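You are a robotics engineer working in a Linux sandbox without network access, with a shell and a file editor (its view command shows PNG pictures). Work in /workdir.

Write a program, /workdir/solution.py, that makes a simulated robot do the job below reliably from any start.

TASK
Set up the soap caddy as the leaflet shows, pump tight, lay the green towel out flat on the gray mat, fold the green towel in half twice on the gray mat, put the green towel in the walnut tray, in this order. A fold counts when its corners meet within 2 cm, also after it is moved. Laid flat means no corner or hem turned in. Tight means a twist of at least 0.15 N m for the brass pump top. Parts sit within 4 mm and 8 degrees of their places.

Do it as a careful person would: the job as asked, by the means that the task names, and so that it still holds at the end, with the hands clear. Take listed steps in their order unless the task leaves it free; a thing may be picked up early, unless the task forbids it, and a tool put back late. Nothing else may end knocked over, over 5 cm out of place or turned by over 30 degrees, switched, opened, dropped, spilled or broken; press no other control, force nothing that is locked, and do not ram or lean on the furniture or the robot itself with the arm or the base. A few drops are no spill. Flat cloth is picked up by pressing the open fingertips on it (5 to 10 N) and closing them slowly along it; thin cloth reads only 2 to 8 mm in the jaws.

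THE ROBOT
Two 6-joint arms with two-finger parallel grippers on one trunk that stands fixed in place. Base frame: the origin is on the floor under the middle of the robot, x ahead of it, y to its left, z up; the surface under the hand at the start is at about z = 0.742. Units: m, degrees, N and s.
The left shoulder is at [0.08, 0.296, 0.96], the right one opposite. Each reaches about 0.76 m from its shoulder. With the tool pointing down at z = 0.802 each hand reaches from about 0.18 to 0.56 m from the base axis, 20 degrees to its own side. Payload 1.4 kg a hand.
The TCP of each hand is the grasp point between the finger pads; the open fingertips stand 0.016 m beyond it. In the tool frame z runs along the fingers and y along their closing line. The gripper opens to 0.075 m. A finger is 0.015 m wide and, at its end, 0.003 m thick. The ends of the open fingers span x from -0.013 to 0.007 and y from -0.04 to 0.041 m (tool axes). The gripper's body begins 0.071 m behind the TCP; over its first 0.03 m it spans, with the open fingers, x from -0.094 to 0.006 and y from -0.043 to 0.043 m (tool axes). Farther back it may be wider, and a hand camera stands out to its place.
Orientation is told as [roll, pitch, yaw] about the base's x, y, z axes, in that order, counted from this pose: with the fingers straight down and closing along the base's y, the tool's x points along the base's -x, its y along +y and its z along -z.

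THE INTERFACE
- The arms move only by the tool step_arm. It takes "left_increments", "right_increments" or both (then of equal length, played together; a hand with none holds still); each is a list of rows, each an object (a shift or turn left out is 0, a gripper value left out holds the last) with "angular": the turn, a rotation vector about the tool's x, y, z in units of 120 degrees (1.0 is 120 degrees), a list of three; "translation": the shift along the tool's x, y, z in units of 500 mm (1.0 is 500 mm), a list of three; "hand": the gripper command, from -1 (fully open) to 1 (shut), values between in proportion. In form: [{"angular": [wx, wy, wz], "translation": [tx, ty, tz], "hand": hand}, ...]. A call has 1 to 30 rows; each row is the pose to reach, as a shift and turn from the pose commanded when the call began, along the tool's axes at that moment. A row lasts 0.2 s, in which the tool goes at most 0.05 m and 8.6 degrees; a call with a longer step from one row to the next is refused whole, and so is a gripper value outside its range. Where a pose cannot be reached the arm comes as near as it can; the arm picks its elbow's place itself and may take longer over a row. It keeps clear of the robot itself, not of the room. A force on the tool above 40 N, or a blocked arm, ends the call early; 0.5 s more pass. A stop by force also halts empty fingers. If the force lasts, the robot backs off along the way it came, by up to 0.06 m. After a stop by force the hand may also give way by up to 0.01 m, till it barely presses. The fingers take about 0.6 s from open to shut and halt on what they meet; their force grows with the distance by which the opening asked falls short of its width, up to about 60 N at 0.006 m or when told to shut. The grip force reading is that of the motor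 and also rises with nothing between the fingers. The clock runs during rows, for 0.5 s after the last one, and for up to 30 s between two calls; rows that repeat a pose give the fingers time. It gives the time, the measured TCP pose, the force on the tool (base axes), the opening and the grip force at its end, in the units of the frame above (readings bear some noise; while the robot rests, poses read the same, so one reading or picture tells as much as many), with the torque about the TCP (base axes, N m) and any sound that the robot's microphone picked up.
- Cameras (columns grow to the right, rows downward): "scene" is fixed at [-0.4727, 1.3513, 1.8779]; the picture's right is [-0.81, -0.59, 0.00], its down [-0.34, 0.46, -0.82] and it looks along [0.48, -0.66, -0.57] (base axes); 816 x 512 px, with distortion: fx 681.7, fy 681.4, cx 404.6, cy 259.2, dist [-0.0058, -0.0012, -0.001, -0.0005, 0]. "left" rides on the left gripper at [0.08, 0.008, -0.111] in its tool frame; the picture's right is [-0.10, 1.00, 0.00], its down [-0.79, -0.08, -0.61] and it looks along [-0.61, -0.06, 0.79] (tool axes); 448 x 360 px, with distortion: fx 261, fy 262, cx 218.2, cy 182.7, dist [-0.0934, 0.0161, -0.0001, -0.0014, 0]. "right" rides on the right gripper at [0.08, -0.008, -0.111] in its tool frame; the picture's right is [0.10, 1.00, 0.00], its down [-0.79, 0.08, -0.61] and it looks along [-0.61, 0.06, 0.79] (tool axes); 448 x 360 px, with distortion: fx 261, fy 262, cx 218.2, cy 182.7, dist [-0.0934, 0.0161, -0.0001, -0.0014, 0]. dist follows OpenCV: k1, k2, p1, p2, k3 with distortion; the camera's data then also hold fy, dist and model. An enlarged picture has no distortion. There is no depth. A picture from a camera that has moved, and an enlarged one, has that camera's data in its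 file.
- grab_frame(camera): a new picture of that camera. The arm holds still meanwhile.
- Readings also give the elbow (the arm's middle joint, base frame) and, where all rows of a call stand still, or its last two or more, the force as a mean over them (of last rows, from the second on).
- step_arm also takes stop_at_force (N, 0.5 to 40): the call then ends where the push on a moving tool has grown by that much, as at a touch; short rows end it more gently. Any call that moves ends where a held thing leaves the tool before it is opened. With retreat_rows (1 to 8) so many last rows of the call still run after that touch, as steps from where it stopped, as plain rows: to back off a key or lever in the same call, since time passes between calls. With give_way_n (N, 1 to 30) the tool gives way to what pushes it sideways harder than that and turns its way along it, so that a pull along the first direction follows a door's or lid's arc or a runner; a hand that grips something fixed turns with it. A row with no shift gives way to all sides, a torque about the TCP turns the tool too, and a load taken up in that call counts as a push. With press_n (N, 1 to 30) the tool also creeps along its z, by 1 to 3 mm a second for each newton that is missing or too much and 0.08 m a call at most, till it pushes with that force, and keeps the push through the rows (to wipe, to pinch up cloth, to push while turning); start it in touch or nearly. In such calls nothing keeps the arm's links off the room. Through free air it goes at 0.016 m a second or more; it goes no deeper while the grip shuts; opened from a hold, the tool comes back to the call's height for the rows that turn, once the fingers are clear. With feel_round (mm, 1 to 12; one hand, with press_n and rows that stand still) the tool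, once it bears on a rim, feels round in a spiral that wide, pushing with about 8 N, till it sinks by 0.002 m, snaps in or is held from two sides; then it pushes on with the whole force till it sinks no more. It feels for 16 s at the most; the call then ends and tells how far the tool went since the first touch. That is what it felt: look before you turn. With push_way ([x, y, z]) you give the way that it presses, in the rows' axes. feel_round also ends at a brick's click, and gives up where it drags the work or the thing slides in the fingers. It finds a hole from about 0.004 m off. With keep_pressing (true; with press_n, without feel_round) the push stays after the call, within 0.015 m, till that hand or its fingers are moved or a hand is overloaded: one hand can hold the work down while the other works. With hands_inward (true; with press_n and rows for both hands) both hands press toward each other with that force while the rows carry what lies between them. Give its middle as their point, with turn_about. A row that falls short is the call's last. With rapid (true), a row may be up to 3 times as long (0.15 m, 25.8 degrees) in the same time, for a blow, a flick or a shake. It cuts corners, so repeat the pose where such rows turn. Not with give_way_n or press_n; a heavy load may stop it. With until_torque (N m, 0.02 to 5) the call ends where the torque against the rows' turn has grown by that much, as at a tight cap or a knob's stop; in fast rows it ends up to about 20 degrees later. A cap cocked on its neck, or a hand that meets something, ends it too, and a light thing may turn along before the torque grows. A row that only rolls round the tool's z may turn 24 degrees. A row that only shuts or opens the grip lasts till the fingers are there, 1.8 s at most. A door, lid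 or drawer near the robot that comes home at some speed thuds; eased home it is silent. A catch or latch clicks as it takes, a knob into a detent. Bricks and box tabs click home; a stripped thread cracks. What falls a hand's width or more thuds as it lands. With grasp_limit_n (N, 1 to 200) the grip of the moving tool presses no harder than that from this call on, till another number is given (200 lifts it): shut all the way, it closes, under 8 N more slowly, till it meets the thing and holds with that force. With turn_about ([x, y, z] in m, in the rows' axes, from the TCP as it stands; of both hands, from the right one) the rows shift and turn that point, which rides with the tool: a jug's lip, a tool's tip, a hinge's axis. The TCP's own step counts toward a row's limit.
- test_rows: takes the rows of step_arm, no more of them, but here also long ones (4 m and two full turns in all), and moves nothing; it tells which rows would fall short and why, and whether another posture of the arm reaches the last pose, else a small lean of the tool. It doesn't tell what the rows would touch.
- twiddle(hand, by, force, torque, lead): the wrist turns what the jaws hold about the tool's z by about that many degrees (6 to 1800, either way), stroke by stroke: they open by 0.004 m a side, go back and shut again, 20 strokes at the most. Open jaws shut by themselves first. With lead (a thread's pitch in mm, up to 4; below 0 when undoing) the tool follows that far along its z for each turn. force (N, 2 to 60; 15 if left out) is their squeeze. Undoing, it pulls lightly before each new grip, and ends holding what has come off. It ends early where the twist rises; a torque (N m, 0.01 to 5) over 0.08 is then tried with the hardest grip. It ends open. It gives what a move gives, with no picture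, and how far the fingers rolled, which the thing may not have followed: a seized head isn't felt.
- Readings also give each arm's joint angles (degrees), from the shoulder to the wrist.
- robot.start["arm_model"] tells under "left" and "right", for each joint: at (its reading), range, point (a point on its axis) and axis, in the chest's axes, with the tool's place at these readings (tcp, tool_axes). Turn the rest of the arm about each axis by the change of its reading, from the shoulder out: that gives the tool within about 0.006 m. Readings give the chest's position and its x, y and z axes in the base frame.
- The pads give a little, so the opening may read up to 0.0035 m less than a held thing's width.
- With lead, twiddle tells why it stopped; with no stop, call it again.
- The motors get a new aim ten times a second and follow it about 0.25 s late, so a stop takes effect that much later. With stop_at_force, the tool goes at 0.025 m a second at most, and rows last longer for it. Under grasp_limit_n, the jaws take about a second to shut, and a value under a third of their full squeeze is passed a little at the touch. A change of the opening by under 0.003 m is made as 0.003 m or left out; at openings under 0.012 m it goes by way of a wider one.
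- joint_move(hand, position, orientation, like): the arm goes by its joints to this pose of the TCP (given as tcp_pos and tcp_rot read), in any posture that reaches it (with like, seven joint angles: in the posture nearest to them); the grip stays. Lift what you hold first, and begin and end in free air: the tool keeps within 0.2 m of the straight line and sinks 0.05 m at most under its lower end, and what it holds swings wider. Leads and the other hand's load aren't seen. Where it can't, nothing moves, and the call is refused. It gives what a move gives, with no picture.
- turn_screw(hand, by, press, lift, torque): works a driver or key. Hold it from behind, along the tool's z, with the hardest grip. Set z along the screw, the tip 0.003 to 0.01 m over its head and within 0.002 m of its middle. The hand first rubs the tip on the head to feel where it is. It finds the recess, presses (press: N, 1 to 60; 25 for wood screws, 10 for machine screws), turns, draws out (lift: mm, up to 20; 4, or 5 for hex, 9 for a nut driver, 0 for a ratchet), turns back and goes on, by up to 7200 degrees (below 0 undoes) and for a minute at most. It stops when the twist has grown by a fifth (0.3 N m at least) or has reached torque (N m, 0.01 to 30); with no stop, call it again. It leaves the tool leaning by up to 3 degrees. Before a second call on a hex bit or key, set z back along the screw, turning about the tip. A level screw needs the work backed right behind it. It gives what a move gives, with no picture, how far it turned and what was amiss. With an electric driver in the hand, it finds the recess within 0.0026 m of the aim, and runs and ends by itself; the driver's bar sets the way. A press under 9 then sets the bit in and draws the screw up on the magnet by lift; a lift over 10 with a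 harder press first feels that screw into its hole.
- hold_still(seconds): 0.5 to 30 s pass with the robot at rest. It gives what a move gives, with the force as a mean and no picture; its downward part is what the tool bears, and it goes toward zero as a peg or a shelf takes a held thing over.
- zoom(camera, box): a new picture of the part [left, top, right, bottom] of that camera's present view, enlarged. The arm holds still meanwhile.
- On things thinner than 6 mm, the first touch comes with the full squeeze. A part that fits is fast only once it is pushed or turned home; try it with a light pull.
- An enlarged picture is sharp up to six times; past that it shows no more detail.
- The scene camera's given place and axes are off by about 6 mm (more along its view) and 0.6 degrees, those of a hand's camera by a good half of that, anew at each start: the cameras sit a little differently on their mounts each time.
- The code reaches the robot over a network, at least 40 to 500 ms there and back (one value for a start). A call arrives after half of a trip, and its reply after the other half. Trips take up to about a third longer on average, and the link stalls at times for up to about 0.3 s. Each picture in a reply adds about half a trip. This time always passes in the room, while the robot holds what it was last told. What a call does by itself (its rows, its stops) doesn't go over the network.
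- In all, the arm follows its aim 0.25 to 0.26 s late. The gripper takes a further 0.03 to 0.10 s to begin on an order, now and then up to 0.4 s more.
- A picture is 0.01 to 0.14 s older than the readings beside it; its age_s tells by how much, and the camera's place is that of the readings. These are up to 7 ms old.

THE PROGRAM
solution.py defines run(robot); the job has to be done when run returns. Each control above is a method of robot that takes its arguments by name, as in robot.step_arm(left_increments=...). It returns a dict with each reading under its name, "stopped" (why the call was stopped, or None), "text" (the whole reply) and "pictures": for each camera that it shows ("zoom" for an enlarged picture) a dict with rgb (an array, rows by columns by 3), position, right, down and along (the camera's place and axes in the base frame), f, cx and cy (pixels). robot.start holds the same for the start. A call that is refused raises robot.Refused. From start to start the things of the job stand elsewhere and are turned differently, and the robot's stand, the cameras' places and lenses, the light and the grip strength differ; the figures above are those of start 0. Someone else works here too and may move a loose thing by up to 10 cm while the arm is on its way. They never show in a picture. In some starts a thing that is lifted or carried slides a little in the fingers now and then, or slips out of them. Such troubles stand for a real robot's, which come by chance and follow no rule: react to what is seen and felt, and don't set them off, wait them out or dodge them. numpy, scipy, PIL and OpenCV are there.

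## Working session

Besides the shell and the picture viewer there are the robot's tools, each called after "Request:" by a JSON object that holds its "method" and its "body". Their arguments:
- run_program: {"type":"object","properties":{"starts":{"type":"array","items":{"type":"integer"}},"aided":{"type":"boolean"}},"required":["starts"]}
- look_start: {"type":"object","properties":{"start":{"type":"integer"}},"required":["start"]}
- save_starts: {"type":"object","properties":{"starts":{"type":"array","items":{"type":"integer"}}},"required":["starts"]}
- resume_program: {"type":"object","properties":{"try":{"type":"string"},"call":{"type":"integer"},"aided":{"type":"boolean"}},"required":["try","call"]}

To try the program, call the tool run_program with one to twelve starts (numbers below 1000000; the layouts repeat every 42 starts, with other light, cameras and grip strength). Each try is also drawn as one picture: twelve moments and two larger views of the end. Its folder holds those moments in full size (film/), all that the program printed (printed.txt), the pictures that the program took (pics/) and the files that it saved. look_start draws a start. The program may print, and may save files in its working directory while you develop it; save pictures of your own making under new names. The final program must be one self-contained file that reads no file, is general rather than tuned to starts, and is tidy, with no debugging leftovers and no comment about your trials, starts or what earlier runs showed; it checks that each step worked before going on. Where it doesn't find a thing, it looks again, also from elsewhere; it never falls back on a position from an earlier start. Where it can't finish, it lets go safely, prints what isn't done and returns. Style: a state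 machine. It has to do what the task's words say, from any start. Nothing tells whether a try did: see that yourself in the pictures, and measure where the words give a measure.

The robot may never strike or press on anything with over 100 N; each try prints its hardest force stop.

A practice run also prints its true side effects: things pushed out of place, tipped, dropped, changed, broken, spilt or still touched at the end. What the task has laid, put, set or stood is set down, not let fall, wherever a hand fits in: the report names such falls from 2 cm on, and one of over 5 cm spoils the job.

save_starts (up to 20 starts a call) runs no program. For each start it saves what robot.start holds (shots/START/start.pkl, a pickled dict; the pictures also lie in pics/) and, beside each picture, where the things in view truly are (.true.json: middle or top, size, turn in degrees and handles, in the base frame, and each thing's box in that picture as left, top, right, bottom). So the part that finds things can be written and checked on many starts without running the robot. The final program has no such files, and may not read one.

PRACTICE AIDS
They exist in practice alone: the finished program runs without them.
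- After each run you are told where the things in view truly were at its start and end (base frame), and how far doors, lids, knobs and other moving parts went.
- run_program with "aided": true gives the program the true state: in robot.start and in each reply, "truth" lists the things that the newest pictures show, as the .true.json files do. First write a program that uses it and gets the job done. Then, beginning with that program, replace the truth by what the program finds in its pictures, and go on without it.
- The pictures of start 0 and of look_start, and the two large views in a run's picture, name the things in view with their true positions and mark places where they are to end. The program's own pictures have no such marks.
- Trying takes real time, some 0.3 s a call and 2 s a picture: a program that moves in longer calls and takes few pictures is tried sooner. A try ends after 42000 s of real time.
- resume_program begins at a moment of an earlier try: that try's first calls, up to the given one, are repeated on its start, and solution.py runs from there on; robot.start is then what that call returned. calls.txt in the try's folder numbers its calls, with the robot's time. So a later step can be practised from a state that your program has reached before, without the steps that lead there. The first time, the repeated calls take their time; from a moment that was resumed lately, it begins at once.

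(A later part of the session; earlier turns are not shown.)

View /workdir/dev/a.png

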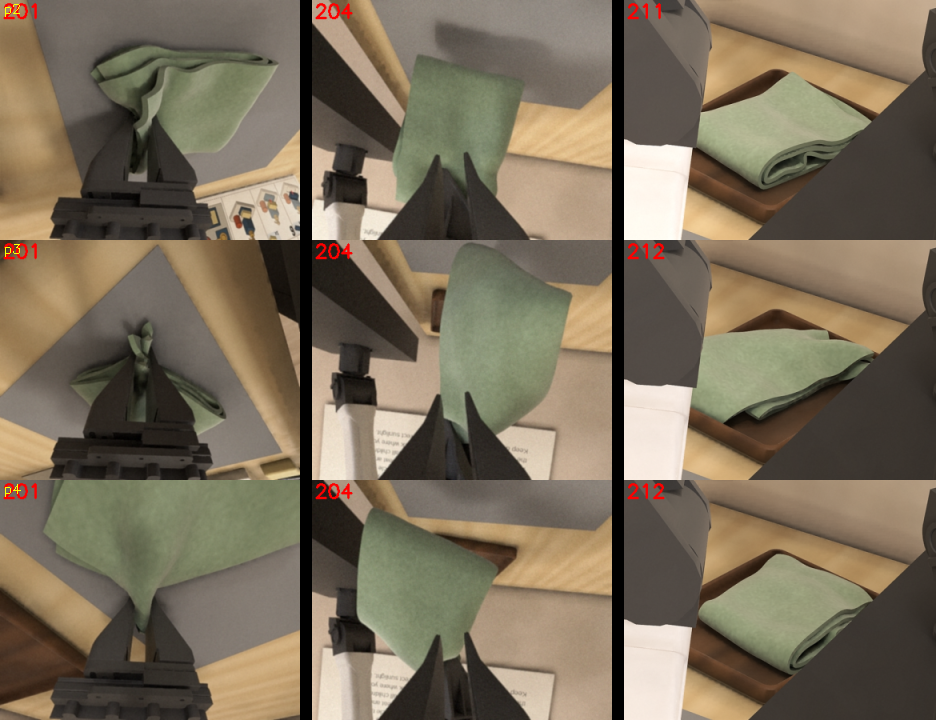

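```bash
cd /workdir && ls dev dev/src && wc -l dev/src/*
```

```text
dev:
a.png
b.png
build.py
cal1.py
cal2.py
cal3.py
cal_006_start0.pkl
col.py
ed.py
fit_008_start1.pkl
fit_008_start3.pkl
fits.py
fric.py
g10.png
g11.png
g12.png
g13.png
g30.png
g31.png
g32.png
g33.png
geo.py
holds.pkl
lg.py
lib0.py
mont.py
o1.py
o2.py
o3.py
o4.py
o5.py
o6.py
o7.py
o8.py
rec.py
rect.py
replay.py
sheet.py
sheet0.png
sheet12.png
sheet18.png
sheet6.png
sol.py
sol_024.py
src
t_a.py
t_b.py
t_c.py
t_job.py
t_parts.py
t_sweep.py
table.py
tc.py
tv1.py
tv2.py
tv3.py
v.sh
x.py
x2.py
zq.py
zs.py

dev/src:
10_geometry.py
20_things.py
30_vision.py
40_motion.py
50_scout.py
60_parts.py
70_cloth.py
90_job.py
   230 dev/src/10_geometry.py
   239 dev/src/20_things.py
   475 dev/src/30_vision.py
   292 dev/src/40_motion.py
   201 dev/src/50_scout.py
   348 dev/src/60_parts.py
   178 dev/src/70_cloth.py
    69 dev/src/90_job.py
  2032 total
```

```bash
cd /workdir/dev && cat src/10_geometry.py src/20_things.py
```

```text
"""Sets up the soap caddy, then spreads the towel, folds it twice and lays it in the tray.

The job is a state machine (class Job, at the end). Above it stand its means: the arms'
kinematics, models of the things, edge fitting in the hand cameras' pictures (which also
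calibrates the arms), motion with collision checks, and the handling of parts and of cloth.
Lengths are in m, angles in radians; poses are 4 x 4 matrices in the base frame.
"""
import copy
import itertools
from collections import Counter
from types import SimpleNamespace

import cv2
import numpy as np
from scipy.sparse.csgraph import dijkstra
from scipy.spatial.distance import cdist
from scipy.spatial.transform import Rotation

DEG = np.pi / 180
TABLE = 0.740
MAT_TOP = 0.742
OPEN = 0.075
FINGERTIP = 0.016
UP = np.array([0.0, 0.0, 1.0])


class Setback(Exception):
    """A step did not work out and may be tried again."""


# ---------------------------------------------------------------- poses

def turn(axis, angle):
    """Turn about the x, y or z axis; an array of angles gives an array of poses."""
    i, j = {'x': (1, 2), 'y': (2, 0), 'z': (0, 1)}[axis]
    out = np.zeros(np.shape(angle) + (4, 4)) + np.eye(4)
    out[..., i, i] = out[..., j, j] = np.cos(angle)
    out[..., j, i] = np.sin(angle)
    out[..., i, j] = -np.sin(angle)
    return out


def shift(offset):
    out = np.zeros(np.shape(offset)[:-1] + (4, 4)) + np.eye(4)
    out[..., :3, 3] = offset
    return out


def spin(vector):
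    out = np.eye(4)
    out[:3, :3] = Rotation.from_rotvec(vector).as_matrix()
    return out


def raised(pose, height):
    return shift(np.multiply.outer(height, UP)) @ pose


def inverse(pose):
    return np.linalg.inv(pose)


def apply(pose, points):
    """Points (n x 3) carried by one pose or by each of an array of poses."""
    points = np.asarray(points, float)
    if points.ndim == 1:
        return pose[..., :3, :3] @ points + pose[..., :3, 3]
    return points @ np.swapaxes(pose[..., :3, :3], -1, -2) + pose[..., None, :3, 3]


def norm(vectors):
    return np.linalg.norm(vectors, axis=-1)


def unit(vectors):
    return vectors / np.maximum(norm(vectors), 1e-12)[..., None]


def bearing(vector):
    return np.arctan2(vector[..., 1], vector[..., 0])


def heading(angle):
    return np.stack([np.cos(angle), np.sin(angle), np.zeros(np.shape(angle))], -1)


def wrap(angle, period=2 * np.pi):
    return (angle + period / 2) % period - period / 2


def between(first, second):
    """Shift and rotation vector, in base axes, from one pose to another."""
    return second[:3, 3] - first[:3, 3], Rotation.from_matrix(second[:3, :3] @ first[:3, :3].T).as_rotvec()


def nudged(pose, offset, vector):
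    """The pose shifted, and turned about its own origin, in base axes."""
    return shift(pose[:3, 3] + offset) @ spin(vector) @ shift(-pose[:3, 3]) @ pose


def line(first, second, step=0.015, twist=6 * DEG):
    """Evenly spaced poses after the first one up to the second."""
    offset, vector = between(first, second)
    count = max(1, int(np.ceil(max(norm(offset) / step, norm(vector) / twist))))
    return np.array([nudged(first, offset * k / count, vector * k / count) for k in range(1, count + 1)])


def hand_pose(position, yaw=0.0, tilt=0.0, lean=0.0):
    """Fingers down, camera facing yaw; tilt swings the fingers that way, lean swings them sideways."""
    return shift(position) @ turn('z', yaw) @ turn('y', np.pi - np.asarray(tilt)) @ turn('x', lean)


def grid(*axes):
    """All combinations of the given values, as one flat array for each axis."""
    return [axis.ravel() for axis in np.meshgrid(*axes, indexing='ij')]


# ---------------------------------------------------------------- kinematics

ARM_BASE = {'left': np.array([0.06, 0.3, 0.96]), 'right': np.array([0.06, -0.3, 0.96])}
LINKS = [('z', (0, 0, 0)), ('y', (0.02, 0, 0)), ('y', (0, 0, 0.264)), ('y', (-0.06, 0, 0.245)),
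         ('x', (0, 0, 0.074)), ('z', (0, 0, 0))]
WRIST_TO_TCP = np.array([0.044, 0.0, 0.1663])
JOINT_LOW = np.array([-140, -60, 32, -87, -87, -117]) * DEG
JOINT_HIGH = np.array([140, 115, 150, 87, 87, 117]) * DEG
JOINT_RESERVE = np.array([5, 2, 12, 1.5, 1.5, 1.5]) * DEG
LINK_MASSES = [(1, 1.4, (0, 0, 0.13)), (2, 1.0, (-0.03, 0, 0.12)), (3, 0.5, (0, 0, 0.04)),
               (4, 0.4, (0, 0, 0)), (5, 0.7, (0.005, 0, 0.07))]


def link_frames(side, joints):
    frame, frames = shift(ARM_BASE[side]), []
    for k, (axis, offset) in enumerate(LINKS):
        frame = frame @ shift(offset) @ turn(axis, joints[..., k])
        frames.append(frame)
    return frames


def forward(side, joints):
    return link_frames(side, joints)[-1] @ shift(WRIST_TO_TCP)


def joint_axes(frames):
    """A point on each joint's axis, and its direction."""
    points = np.stack([frame[..., :3, 3] for frame in frames], -2)
    axes = np.stack([frame[..., :3, 'xyz'.index(link[0])] for frame, link in zip(frames, LINKS)], -2)
    return points, axes


def backward(side, pose):
    """Joint angles for a pose or an array of poses; out of reach, the elbow is past its limit."""
    wrist = apply(pose, -WRIST_TO_TCP) - ARM_BASE[side]
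    swing = bearing(wrist)
    rest = turn('z', -swing) @ pose
    pitch = np.arctan2(rest[..., 0, 2], rest[..., 2, 2]) % (2 * np.pi)
    out = norm(wrist[..., :2]) - 0.02 - 0.074 * np.sin(pitch)
    high = wrist[..., 2] - 0.074 * np.cos(pitch)
    upper, lower = 0.264, np.hypot(0.06, 0.245)
    bend = np.arccos(np.clip((out ** 2 + high ** 2 - upper ** 2 - lower ** 2) / (2 * upper * lower), -1, 1))
    shoulder = np.arctan2(out, high) - np.arctan2(lower * np.sin(bend), upper + lower * np.cos(bend))
    elbow = bend + np.arctan2(0.06, 0.245)
    return np.stack([swing, shoulder, elbow, pitch - shoulder - elbow,
                     -np.arcsin(np.clip(rest[..., 1, 2], -1, 1)),
                     np.arctan2(rest[..., 1, 0], rest[..., 1, 1])], -1)


def leeway(joints, reserve=0.0):
    """How far the joints are from their nearest limit."""
    return (np.minimum(joints - JOINT_LOW, JOINT_HIGH - joints) + reserve).min(-1)


def gravity_load(side, joints):
    """Torque of the arm's own weight on joints 2 to 5, in units of its usual size."""
    frames = link_frames(side, joints)
    points, axes = joint_axes(frames)
    torque = np.zeros(np.shape(joints))
    for link, mass, centre in LINK_MASSES:
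        lever = apply(frames[link], centre)[..., None, :] - points
        torque[..., :link + 1] += (np.cross(lever, -9.81 * mass * UP) * axes).sum(-1)[..., :link + 1]
    return torque[..., 1:5] / [6, 3, 0.5, 0.3]


class Rig:
    """How an arm and its camera truly stand, as against the motors' readings.

    The values are 6 joint offsets, 4 sags under load, 3 backlashes, 6 errors of the camera's mount
    and 8 of length (the base's place, the two long links, the tool's place).
    """
    SPREAD = np.array([0.01] * 3 + [0.05] * 3 + [0.006] * 4 + [0.002] * 3 + [0.003] * 3 + [0.006] * 3
                      + [0.015] * 3 + [0.002] * 2 + [0.004] * 3)

    def __init__(self, side, stated_mount):
        self.side = side
        self.stated_mount = stated_mount
        self.values = np.zeros(len(self.SPREAD))

    def basis(self, joints, play):
        out = np.zeros(np.shape(joints) + (13,))
        out[..., range(6), range(6)] = 1
        out[..., range(1, 5), range(6, 10)] = gravity_load(self.side, joints)
        out[..., (0, 4, 5), range(10, 13)] = (play + 0 * joints)[..., (0, 4, 5)]
        return out

    def error(self, joints, play=0.0):
        """True joint angles less the read ones; play tells which way each joint last went."""
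        return self.basis(joints, play) @ self.values[:13]

    @staticmethod
    def stretch(frames):
        """The directions in which the errors of length move the tool."""
        hand = frames[5][..., :3, :3]
        return np.concatenate([np.eye(3) + 0 * hand, frames[1][..., :3, 2:3], frames[2][..., :3, 2:3], hand], -1)

    def tool(self, frames):
        return shift(self.stretch(frames) @ self.values[19:]) @ frames[-1] @ shift(WRIST_TO_TCP)

    def firmness(self):
        """Inverse covariance of the values: each is small, and so is their effect on the TCP's usual place."""
        place = ARM_BASE[self.side] + [0.33, 0, -0.12]
        joints = backward(self.side, hand_pose(place))
        frames = link_frames(self.side, joints)
        pivots, axes = joint_axes(frames)
        effect = np.hstack([np.cross(axes, place - pivots).T @ self.basis(joints, 0), np.zeros((3, 6)),
                            self.stretch(frames)])
        return np.diag(self.SPREAD ** -2) + effect.T @ effect / 0.004 ** 2

    def mount(self):
        return self.stated_mount @ shift(self.values[13:16]) @ spin(self.values[16:19])


# ---------------------------------------------------------------- shapes

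def ball(radius):
    lattice = np.array([p for p in itertools.product((-1, 0, 1), repeat=3) if any(p)], float)
    return unit(lattice) * radius


def block(size, rounding, foot=0.0):
    """Corner points of a box with rounded edges that stands on the height foot."""
    half = np.array(size) / 2 - rounding
    corners = np.array(list(itertools.product((-1, 1), repeat=3)))
    points = [corner * half + p for corner in corners for p in ball(rounding) if (p * corner >= 0).all()]
    return np.array(points) + [0, 0, foot + size[2] / 2]


def drum(radius, foot, top, bevel=0.0005):
    around = heading(np.arange(32) * np.pi / 16)
    levels = [(radius - bevel, foot), (radius, foot + bevel), (radius, top - bevel), (radius - bevel, top)]
    return np.vstack([around * r + UP * z for r, z in levels])


def rod(start, end, radius):
    return np.vstack([ball(radius) + start, ball(radius) + end])


def round_rim(centre, diameter, count=28):
    """Points and outward directions along the edge of a round hollow."""
    outward = heading(np.arange(count) * 2 * np.pi / count)
    return np.hstack([centre + outward * diameter / 2, outward])


def square_rim(centre, size, count=10):
    along = np.linspace(-0.85, 0.85, count)[:, None]
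    half = np.array([size[0], size[1], 0]) / 2
    sides = [(heading(a), heading(a + np.pi / 2)) for a in np.arange(4) * np.pi / 2]
    return np.vstack([np.hstack([centre + (out + along * side) * half, out + 0 * along]) for out, side in sides])


class Solid:
    """A box, or an upright cylinder, for collision and line-of-sight checks."""

    def __init__(self, pose, size, is_round=False):
        self.pose, self.half, self.is_round = pose, np.array(size) / 2, is_round

    def placed(self, pose):
        return Solid(pose @ self.pose, self.half * 2, self.is_round)

    def bounds(self):
        extent = np.abs(self.pose[:3, :3]) @ self.half
        return self.pose[:3, 3] - extent, self.pose[:3, 3] + extent

    def skin(self):
        """A few points all over its surface."""
        points = np.stack(grid(*[(-1.0, 0.0, 1.0)] * 3), -1)
        if self.is_round:
            points[:, :2] = unit(points[:, :2])
        return apply(self.pose, points * self.half)

    def distance(self, points):
        local = apply(inverse(self.pose), points)
        if self.is_round:
            beyond = np.stack([norm(local[..., :2]), np.abs(local[..., 2])], -1) - self.half[1:]
        else:
            beyond = np.abs(local) - self.half
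        return norm(np.maximum(beyond, 0)) + np.minimum(beyond.max(-1), 0)

    def hides(self, eye, points, margin=0.001):
        back = inverse(self.pose)
        start = apply(back, eye)
        way = apply(back, points) - start + 1e-12
        first, second = (-self.half - margin - start) / way, (self.half + margin - start) / way
        enter, leave = np.minimum(first, second).max(-1), np.maximum(first, second).min(-1)
        return (enter < leave) & (leave > 0) & (enter < 1 - 0.004 / norm(way))


class Balls:
    """A cluster of balls as an obstacle."""

    def __init__(self, centres, radii):
        self.centres, self.radii = centres, radii

    def bounds(self):
        return self.centres.min(0) - self.radii.max(), self.centres.max(0) + self.radii.max()

    def distance(self, points):
        return (cdist(points.reshape(-1, 3), self.centres) - self.radii).min(-1).reshape(points.shape[:-1])


def gap(centres, radii, obstacles, enough=0.032):
    """Least distance, up to enough, from each set of balls (... x n x 3) to the obstacles."""
    least = np.full(centres.shape[:-1], enough)
    radii = np.broadcast_to(radii, least.shape)
    least, radii, points = least.ravel(), radii.ravel(), centres.reshape(-1, 3)
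    low, high = points.T - radii - enough, points.T + radii + enough
    for obstacle in obstacles:
        first, last = obstacle.bounds()
        near = np.nonzero((low[2] < last[2]) & (high[2] > first[2]))[0]
        for k in (0, 1):
            near = near[(low[k, near] < last[k]) & (high[k, near] > first[k])]
        if len(near):
            least[near] = np.minimum(least[near], obstacle.distance(points[near]) - radii[near])
    return least.reshape(centres.shape[:-1]).min(-1)


def box_solid(size, foot=0.0, x=0.0):
    return Solid(shift([x, 0, foot + size[2] / 2]), size)


def drum_solid(radius, foot, top):
    return Solid(shift([0, 0, (foot + top) / 2]), (2 * radius, 2 * radius, top - foot), True)


class Thing:
    """A rigid thing: convex pieces and rims for the cameras, solids for the hands, and its pose.

    The colour is told against the table's wood (log red/green, log green/blue, log brightness),
    as lower and upper bounds. A part that is seated has a base, with which it moves.
    """

    def __init__(self, name, colour, pieces, solids, rims=()):
        self.name, self.colour, self.pieces, self.own_solids = name, np.array(colour), pieces, solids
        self.rims = np.vstack(rims) if len(rims) else np.zeros((0, 6))
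        self.points = np.vstack(pieces)
        self.middle = (self.points.min(0) + self.points.max(0)) / 2
        self.pose = None
        self.base, self.pose_on_base = None, None

    def centre(self):
        return apply(self.pose, self.middle)

    def foot(self):
        return apply(self.pose, self.points)[:, 2].min()

    def solids(self, pose=None):
        pose = self.pose if pose is None else pose
        return [] if pose is None else [solid.placed(pose) for solid in self.own_solids]

    def resting(self, attitude, floor=TABLE):
        """The pose in which it lies on the floor in that attitude, its middle over the origin."""
        middle = apply(attitude, self.middle)
        return shift([-middle[0], -middle[1], floor - apply(attitude, self.points)[:, 2].min()]) @ attitude


# ---------------------------------------------------------------- the things of the job

BLUE = [(-0.9, -0.9, -1.4), (-0.19, -0.31, 0.1)]
RED = [(0.3, -0.1, -1.2), (0.9, 0.45, 0.2)]
CREAM = [(-0.12, -0.02, -0.55), (-0.022, 0.14, 0.6)]
BRASS = [(0.03, 0.23, -1.3), (0.3, 1.2, 0.3)]
BEECH = [(0.05, 0.05, -0.9), (0.17, 0.25, 0.3)]
WHITE = [(-0.18, -0.34, -0.15), (-0.04, -0.15, 0.8)]
GRAY = [(-0.2, -0.38, -0.6), (-0.06, -0.18, 0.05)]
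WALNUT = [(0.06, -0.25, -1.9), (0.4, 0.1, -0.55)]
GREEN = [(-0.6, -0.27, -1.6), (-0.175, 0.15, 0.3)]

MAT_SIZE = (0.31, 0.41)
CADDY_HEIGHT = 0.022
BOTTLE_POCKET = np.array([0.0335, 0.034, CADDY_HEIGHT])
CANDLE_POCKET = np.array([0.0335, -0.0375, CADDY_HEIGHT])
DISH_POCKET = np.array([-0.032, 0.0, CADDY_HEIGHT])
BOTTLE_SHOULDER = 0.076
BOTTLE_HEIGHT = 0.090
THREAD_START = 0.086
THREAD_END = 0.079
THREAD_PITCH = 0.003
STAND_HEIGHT = 0.040
TUBE_LENGTH = 0.0365
LEAFLET_LEAN = 27 * DEG


def make_things():
    board = turn('y', LEAFLET_LEAN)
    things = [
        Thing('mat', GRAY, [block(MAT_SIZE + (0.002,), 0.0001)], []),
        Thing('caddy', WHITE, [block((0.136, 0.136, CADDY_HEIGHT), 0.002)],
              [box_solid((0.136, 0.136, CADDY_HEIGHT))],
              [square_rim(BOTTLE_POCKET, (0.051, 0.051)), round_rim(CANDLE_POCKET, 0.043),
               square_rim(DISH_POCKET, (0.0573, 0.0773))]),
        Thing('bottle', BLUE,
              [block((0.05, 0.05, BOTTLE_SHOULDER), 0.002), drum(0.010, BOTTLE_SHOULDER, BOTTLE_HEIGHT)],
              [box_solid((0.05, 0.05, BOTTLE_SHOULDER)), drum_solid(0.010, BOTTLE_SHOULDER, BOTTLE_HEIGHT)],
              [round_rim(UP * BOTTLE_HEIGHT, 0.012, 16)]),
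        Thing('candle', RED, [drum(0.021, 0, 0.05, 0.002)], [drum_solid(0.021, 0, 0.05)]),
        Thing('dish', BLUE, [block((0.056, 0.076, 0.018), 0.002)], [box_solid((0.056, 0.076, 0.018))],
              [square_rim(UP * 0.018, (0.043, 0.063))]),
        Thing('soap', CREAM, [block((0.04, 0.06, 0.022), 0.004)], [box_solid((0.04, 0.06, 0.022))]),
        Thing('stand', BEECH, [block((0.056, 0.056, STAND_HEIGHT), 0.002)],
              [box_solid((0.056, 0.056, STAND_HEIGHT))]),
        Thing('pump', BRASS,
              [drum(0.015, 0, 0.019), drum(0.0043, 0.019, 0.0345), drum(0.0093, 0.0345, 0.0453, 0.001),
               rod((0, 0, 0.0407), (0.03, 0, 0.0398), 0.0028), rod((0.03, 0, 0.0398), (0.032, 0, 0.0355), 0.0022),
               rod((0, 0, 0), (0, 0, 0.0026 - TUBE_LENGTH), 0.0026)],
              [drum_solid(0.015, 0, 0.019), drum_solid(0.009, 0.019, 0.045),
               box_solid((0.034, 0.006, 0.011), 0.033, 0.017), drum_solid(0.0025, -TUBE_LENGTH, 0)]),
        Thing('tray', WALNUT, [block((0.18, 0.23, 0.022), 0.004)], [box_solid((0.18, 0.23, 0.022))]),
        Thing('leaflet', WHITE, [apply(board, block((0.004, 0.42, 0.297), 0.0005))],
              [Solid(board @ shift([0.08, 0, 0.15]), (0.166, 0.422, 0.3))]),
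    ]
    return {thing.name: thing for thing in things}


# ---------------------------------------------------------------- the robot's own shape

FINGER_OUTLINE = [(0.006, -0.065), (0.006, FINGERTIP), (-0.008, FINGERTIP), (-0.049, -0.028),
                  (-0.075, -0.043), (-0.096, -0.048), (-0.096, -0.065)]


def finger_thickness(z):
    return np.interp(z, (-0.065, -0.055, -0.035, -0.01, FINGERTIP), (0.024, 0.024, 0.015, 0.008, 0.003))


def finger_skin():
    """Points on both faces of a finger whose pad lies at y = 0."""
    corners = np.array(FINGER_OUTLINE)
    flat = [a + (b - a) * t for a, b in zip(corners, corners[1:])
            for t in np.linspace(0, 1, int(norm(b - a) / 0.007) + 1, endpoint=False)]
    flat += [(x, z) for z in (0.003, -0.009, -0.021, -0.036, -0.055) for x in np.arange(-0.005, z - 0.016, -0.013)]
    x, z = np.array(flat).T
    return np.vstack([np.stack([x, 0 * x, z], -1), np.stack([x, finger_thickness(z), z], -1)])


FINGER_SKIN = finger_skin()
HAND_BALLS = np.array(
    [(x, y, -0.08, 0.014) for x in (-0.084, -0.064, -0.044, -0.024, -0.005) for y in (-0.032, -0.011, 0.011, 0.032)]
    + [(-0.044, 0, z, 0.032) for z in (-0.11, -0.135, -0.16, -0.185)] + [(-0.08, 0, -0.105, 0.02)]
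    + [(x, 0, -0.122, 0.012) for x in (0.0, 0.02, 0.04, 0.06)] + [(0.086, 0, -0.12, 0.023)])
ARM_BALLS = {1: [(0, 0, z, 0.045) for z in (0.07, 0.14, 0.2)],
             2: [(0, 0, 0, 0.055)] + [(-0.06, 0, z, 0.042) for z in (0.04, 0.09, 0.14, 0.19, 0.245)],
             3: [(0, 0, 0.035, 0.036), (-0.07, 0, 0.068, 0.046)]}
ROBOT_BODY = [Solid(shift([0.037, 0, 0.824]), (0.256, 0.91, 0.058)), Solid(shift([0, 0, 1.3]), (0.1, 0.1, 0.9), True),
              Solid(shift([0.06, 0.3, 0.92]), (0.12, 0.12, 0.16), True),
              Solid(shift([0.06, -0.3, 0.92]), (0.12, 0.12, 0.16), True)]


def finger_points(opening):
    one = FINGER_SKIN + [0, opening / 2, 0]
    return np.vstack([one, one * [1, -1, 1]])
```

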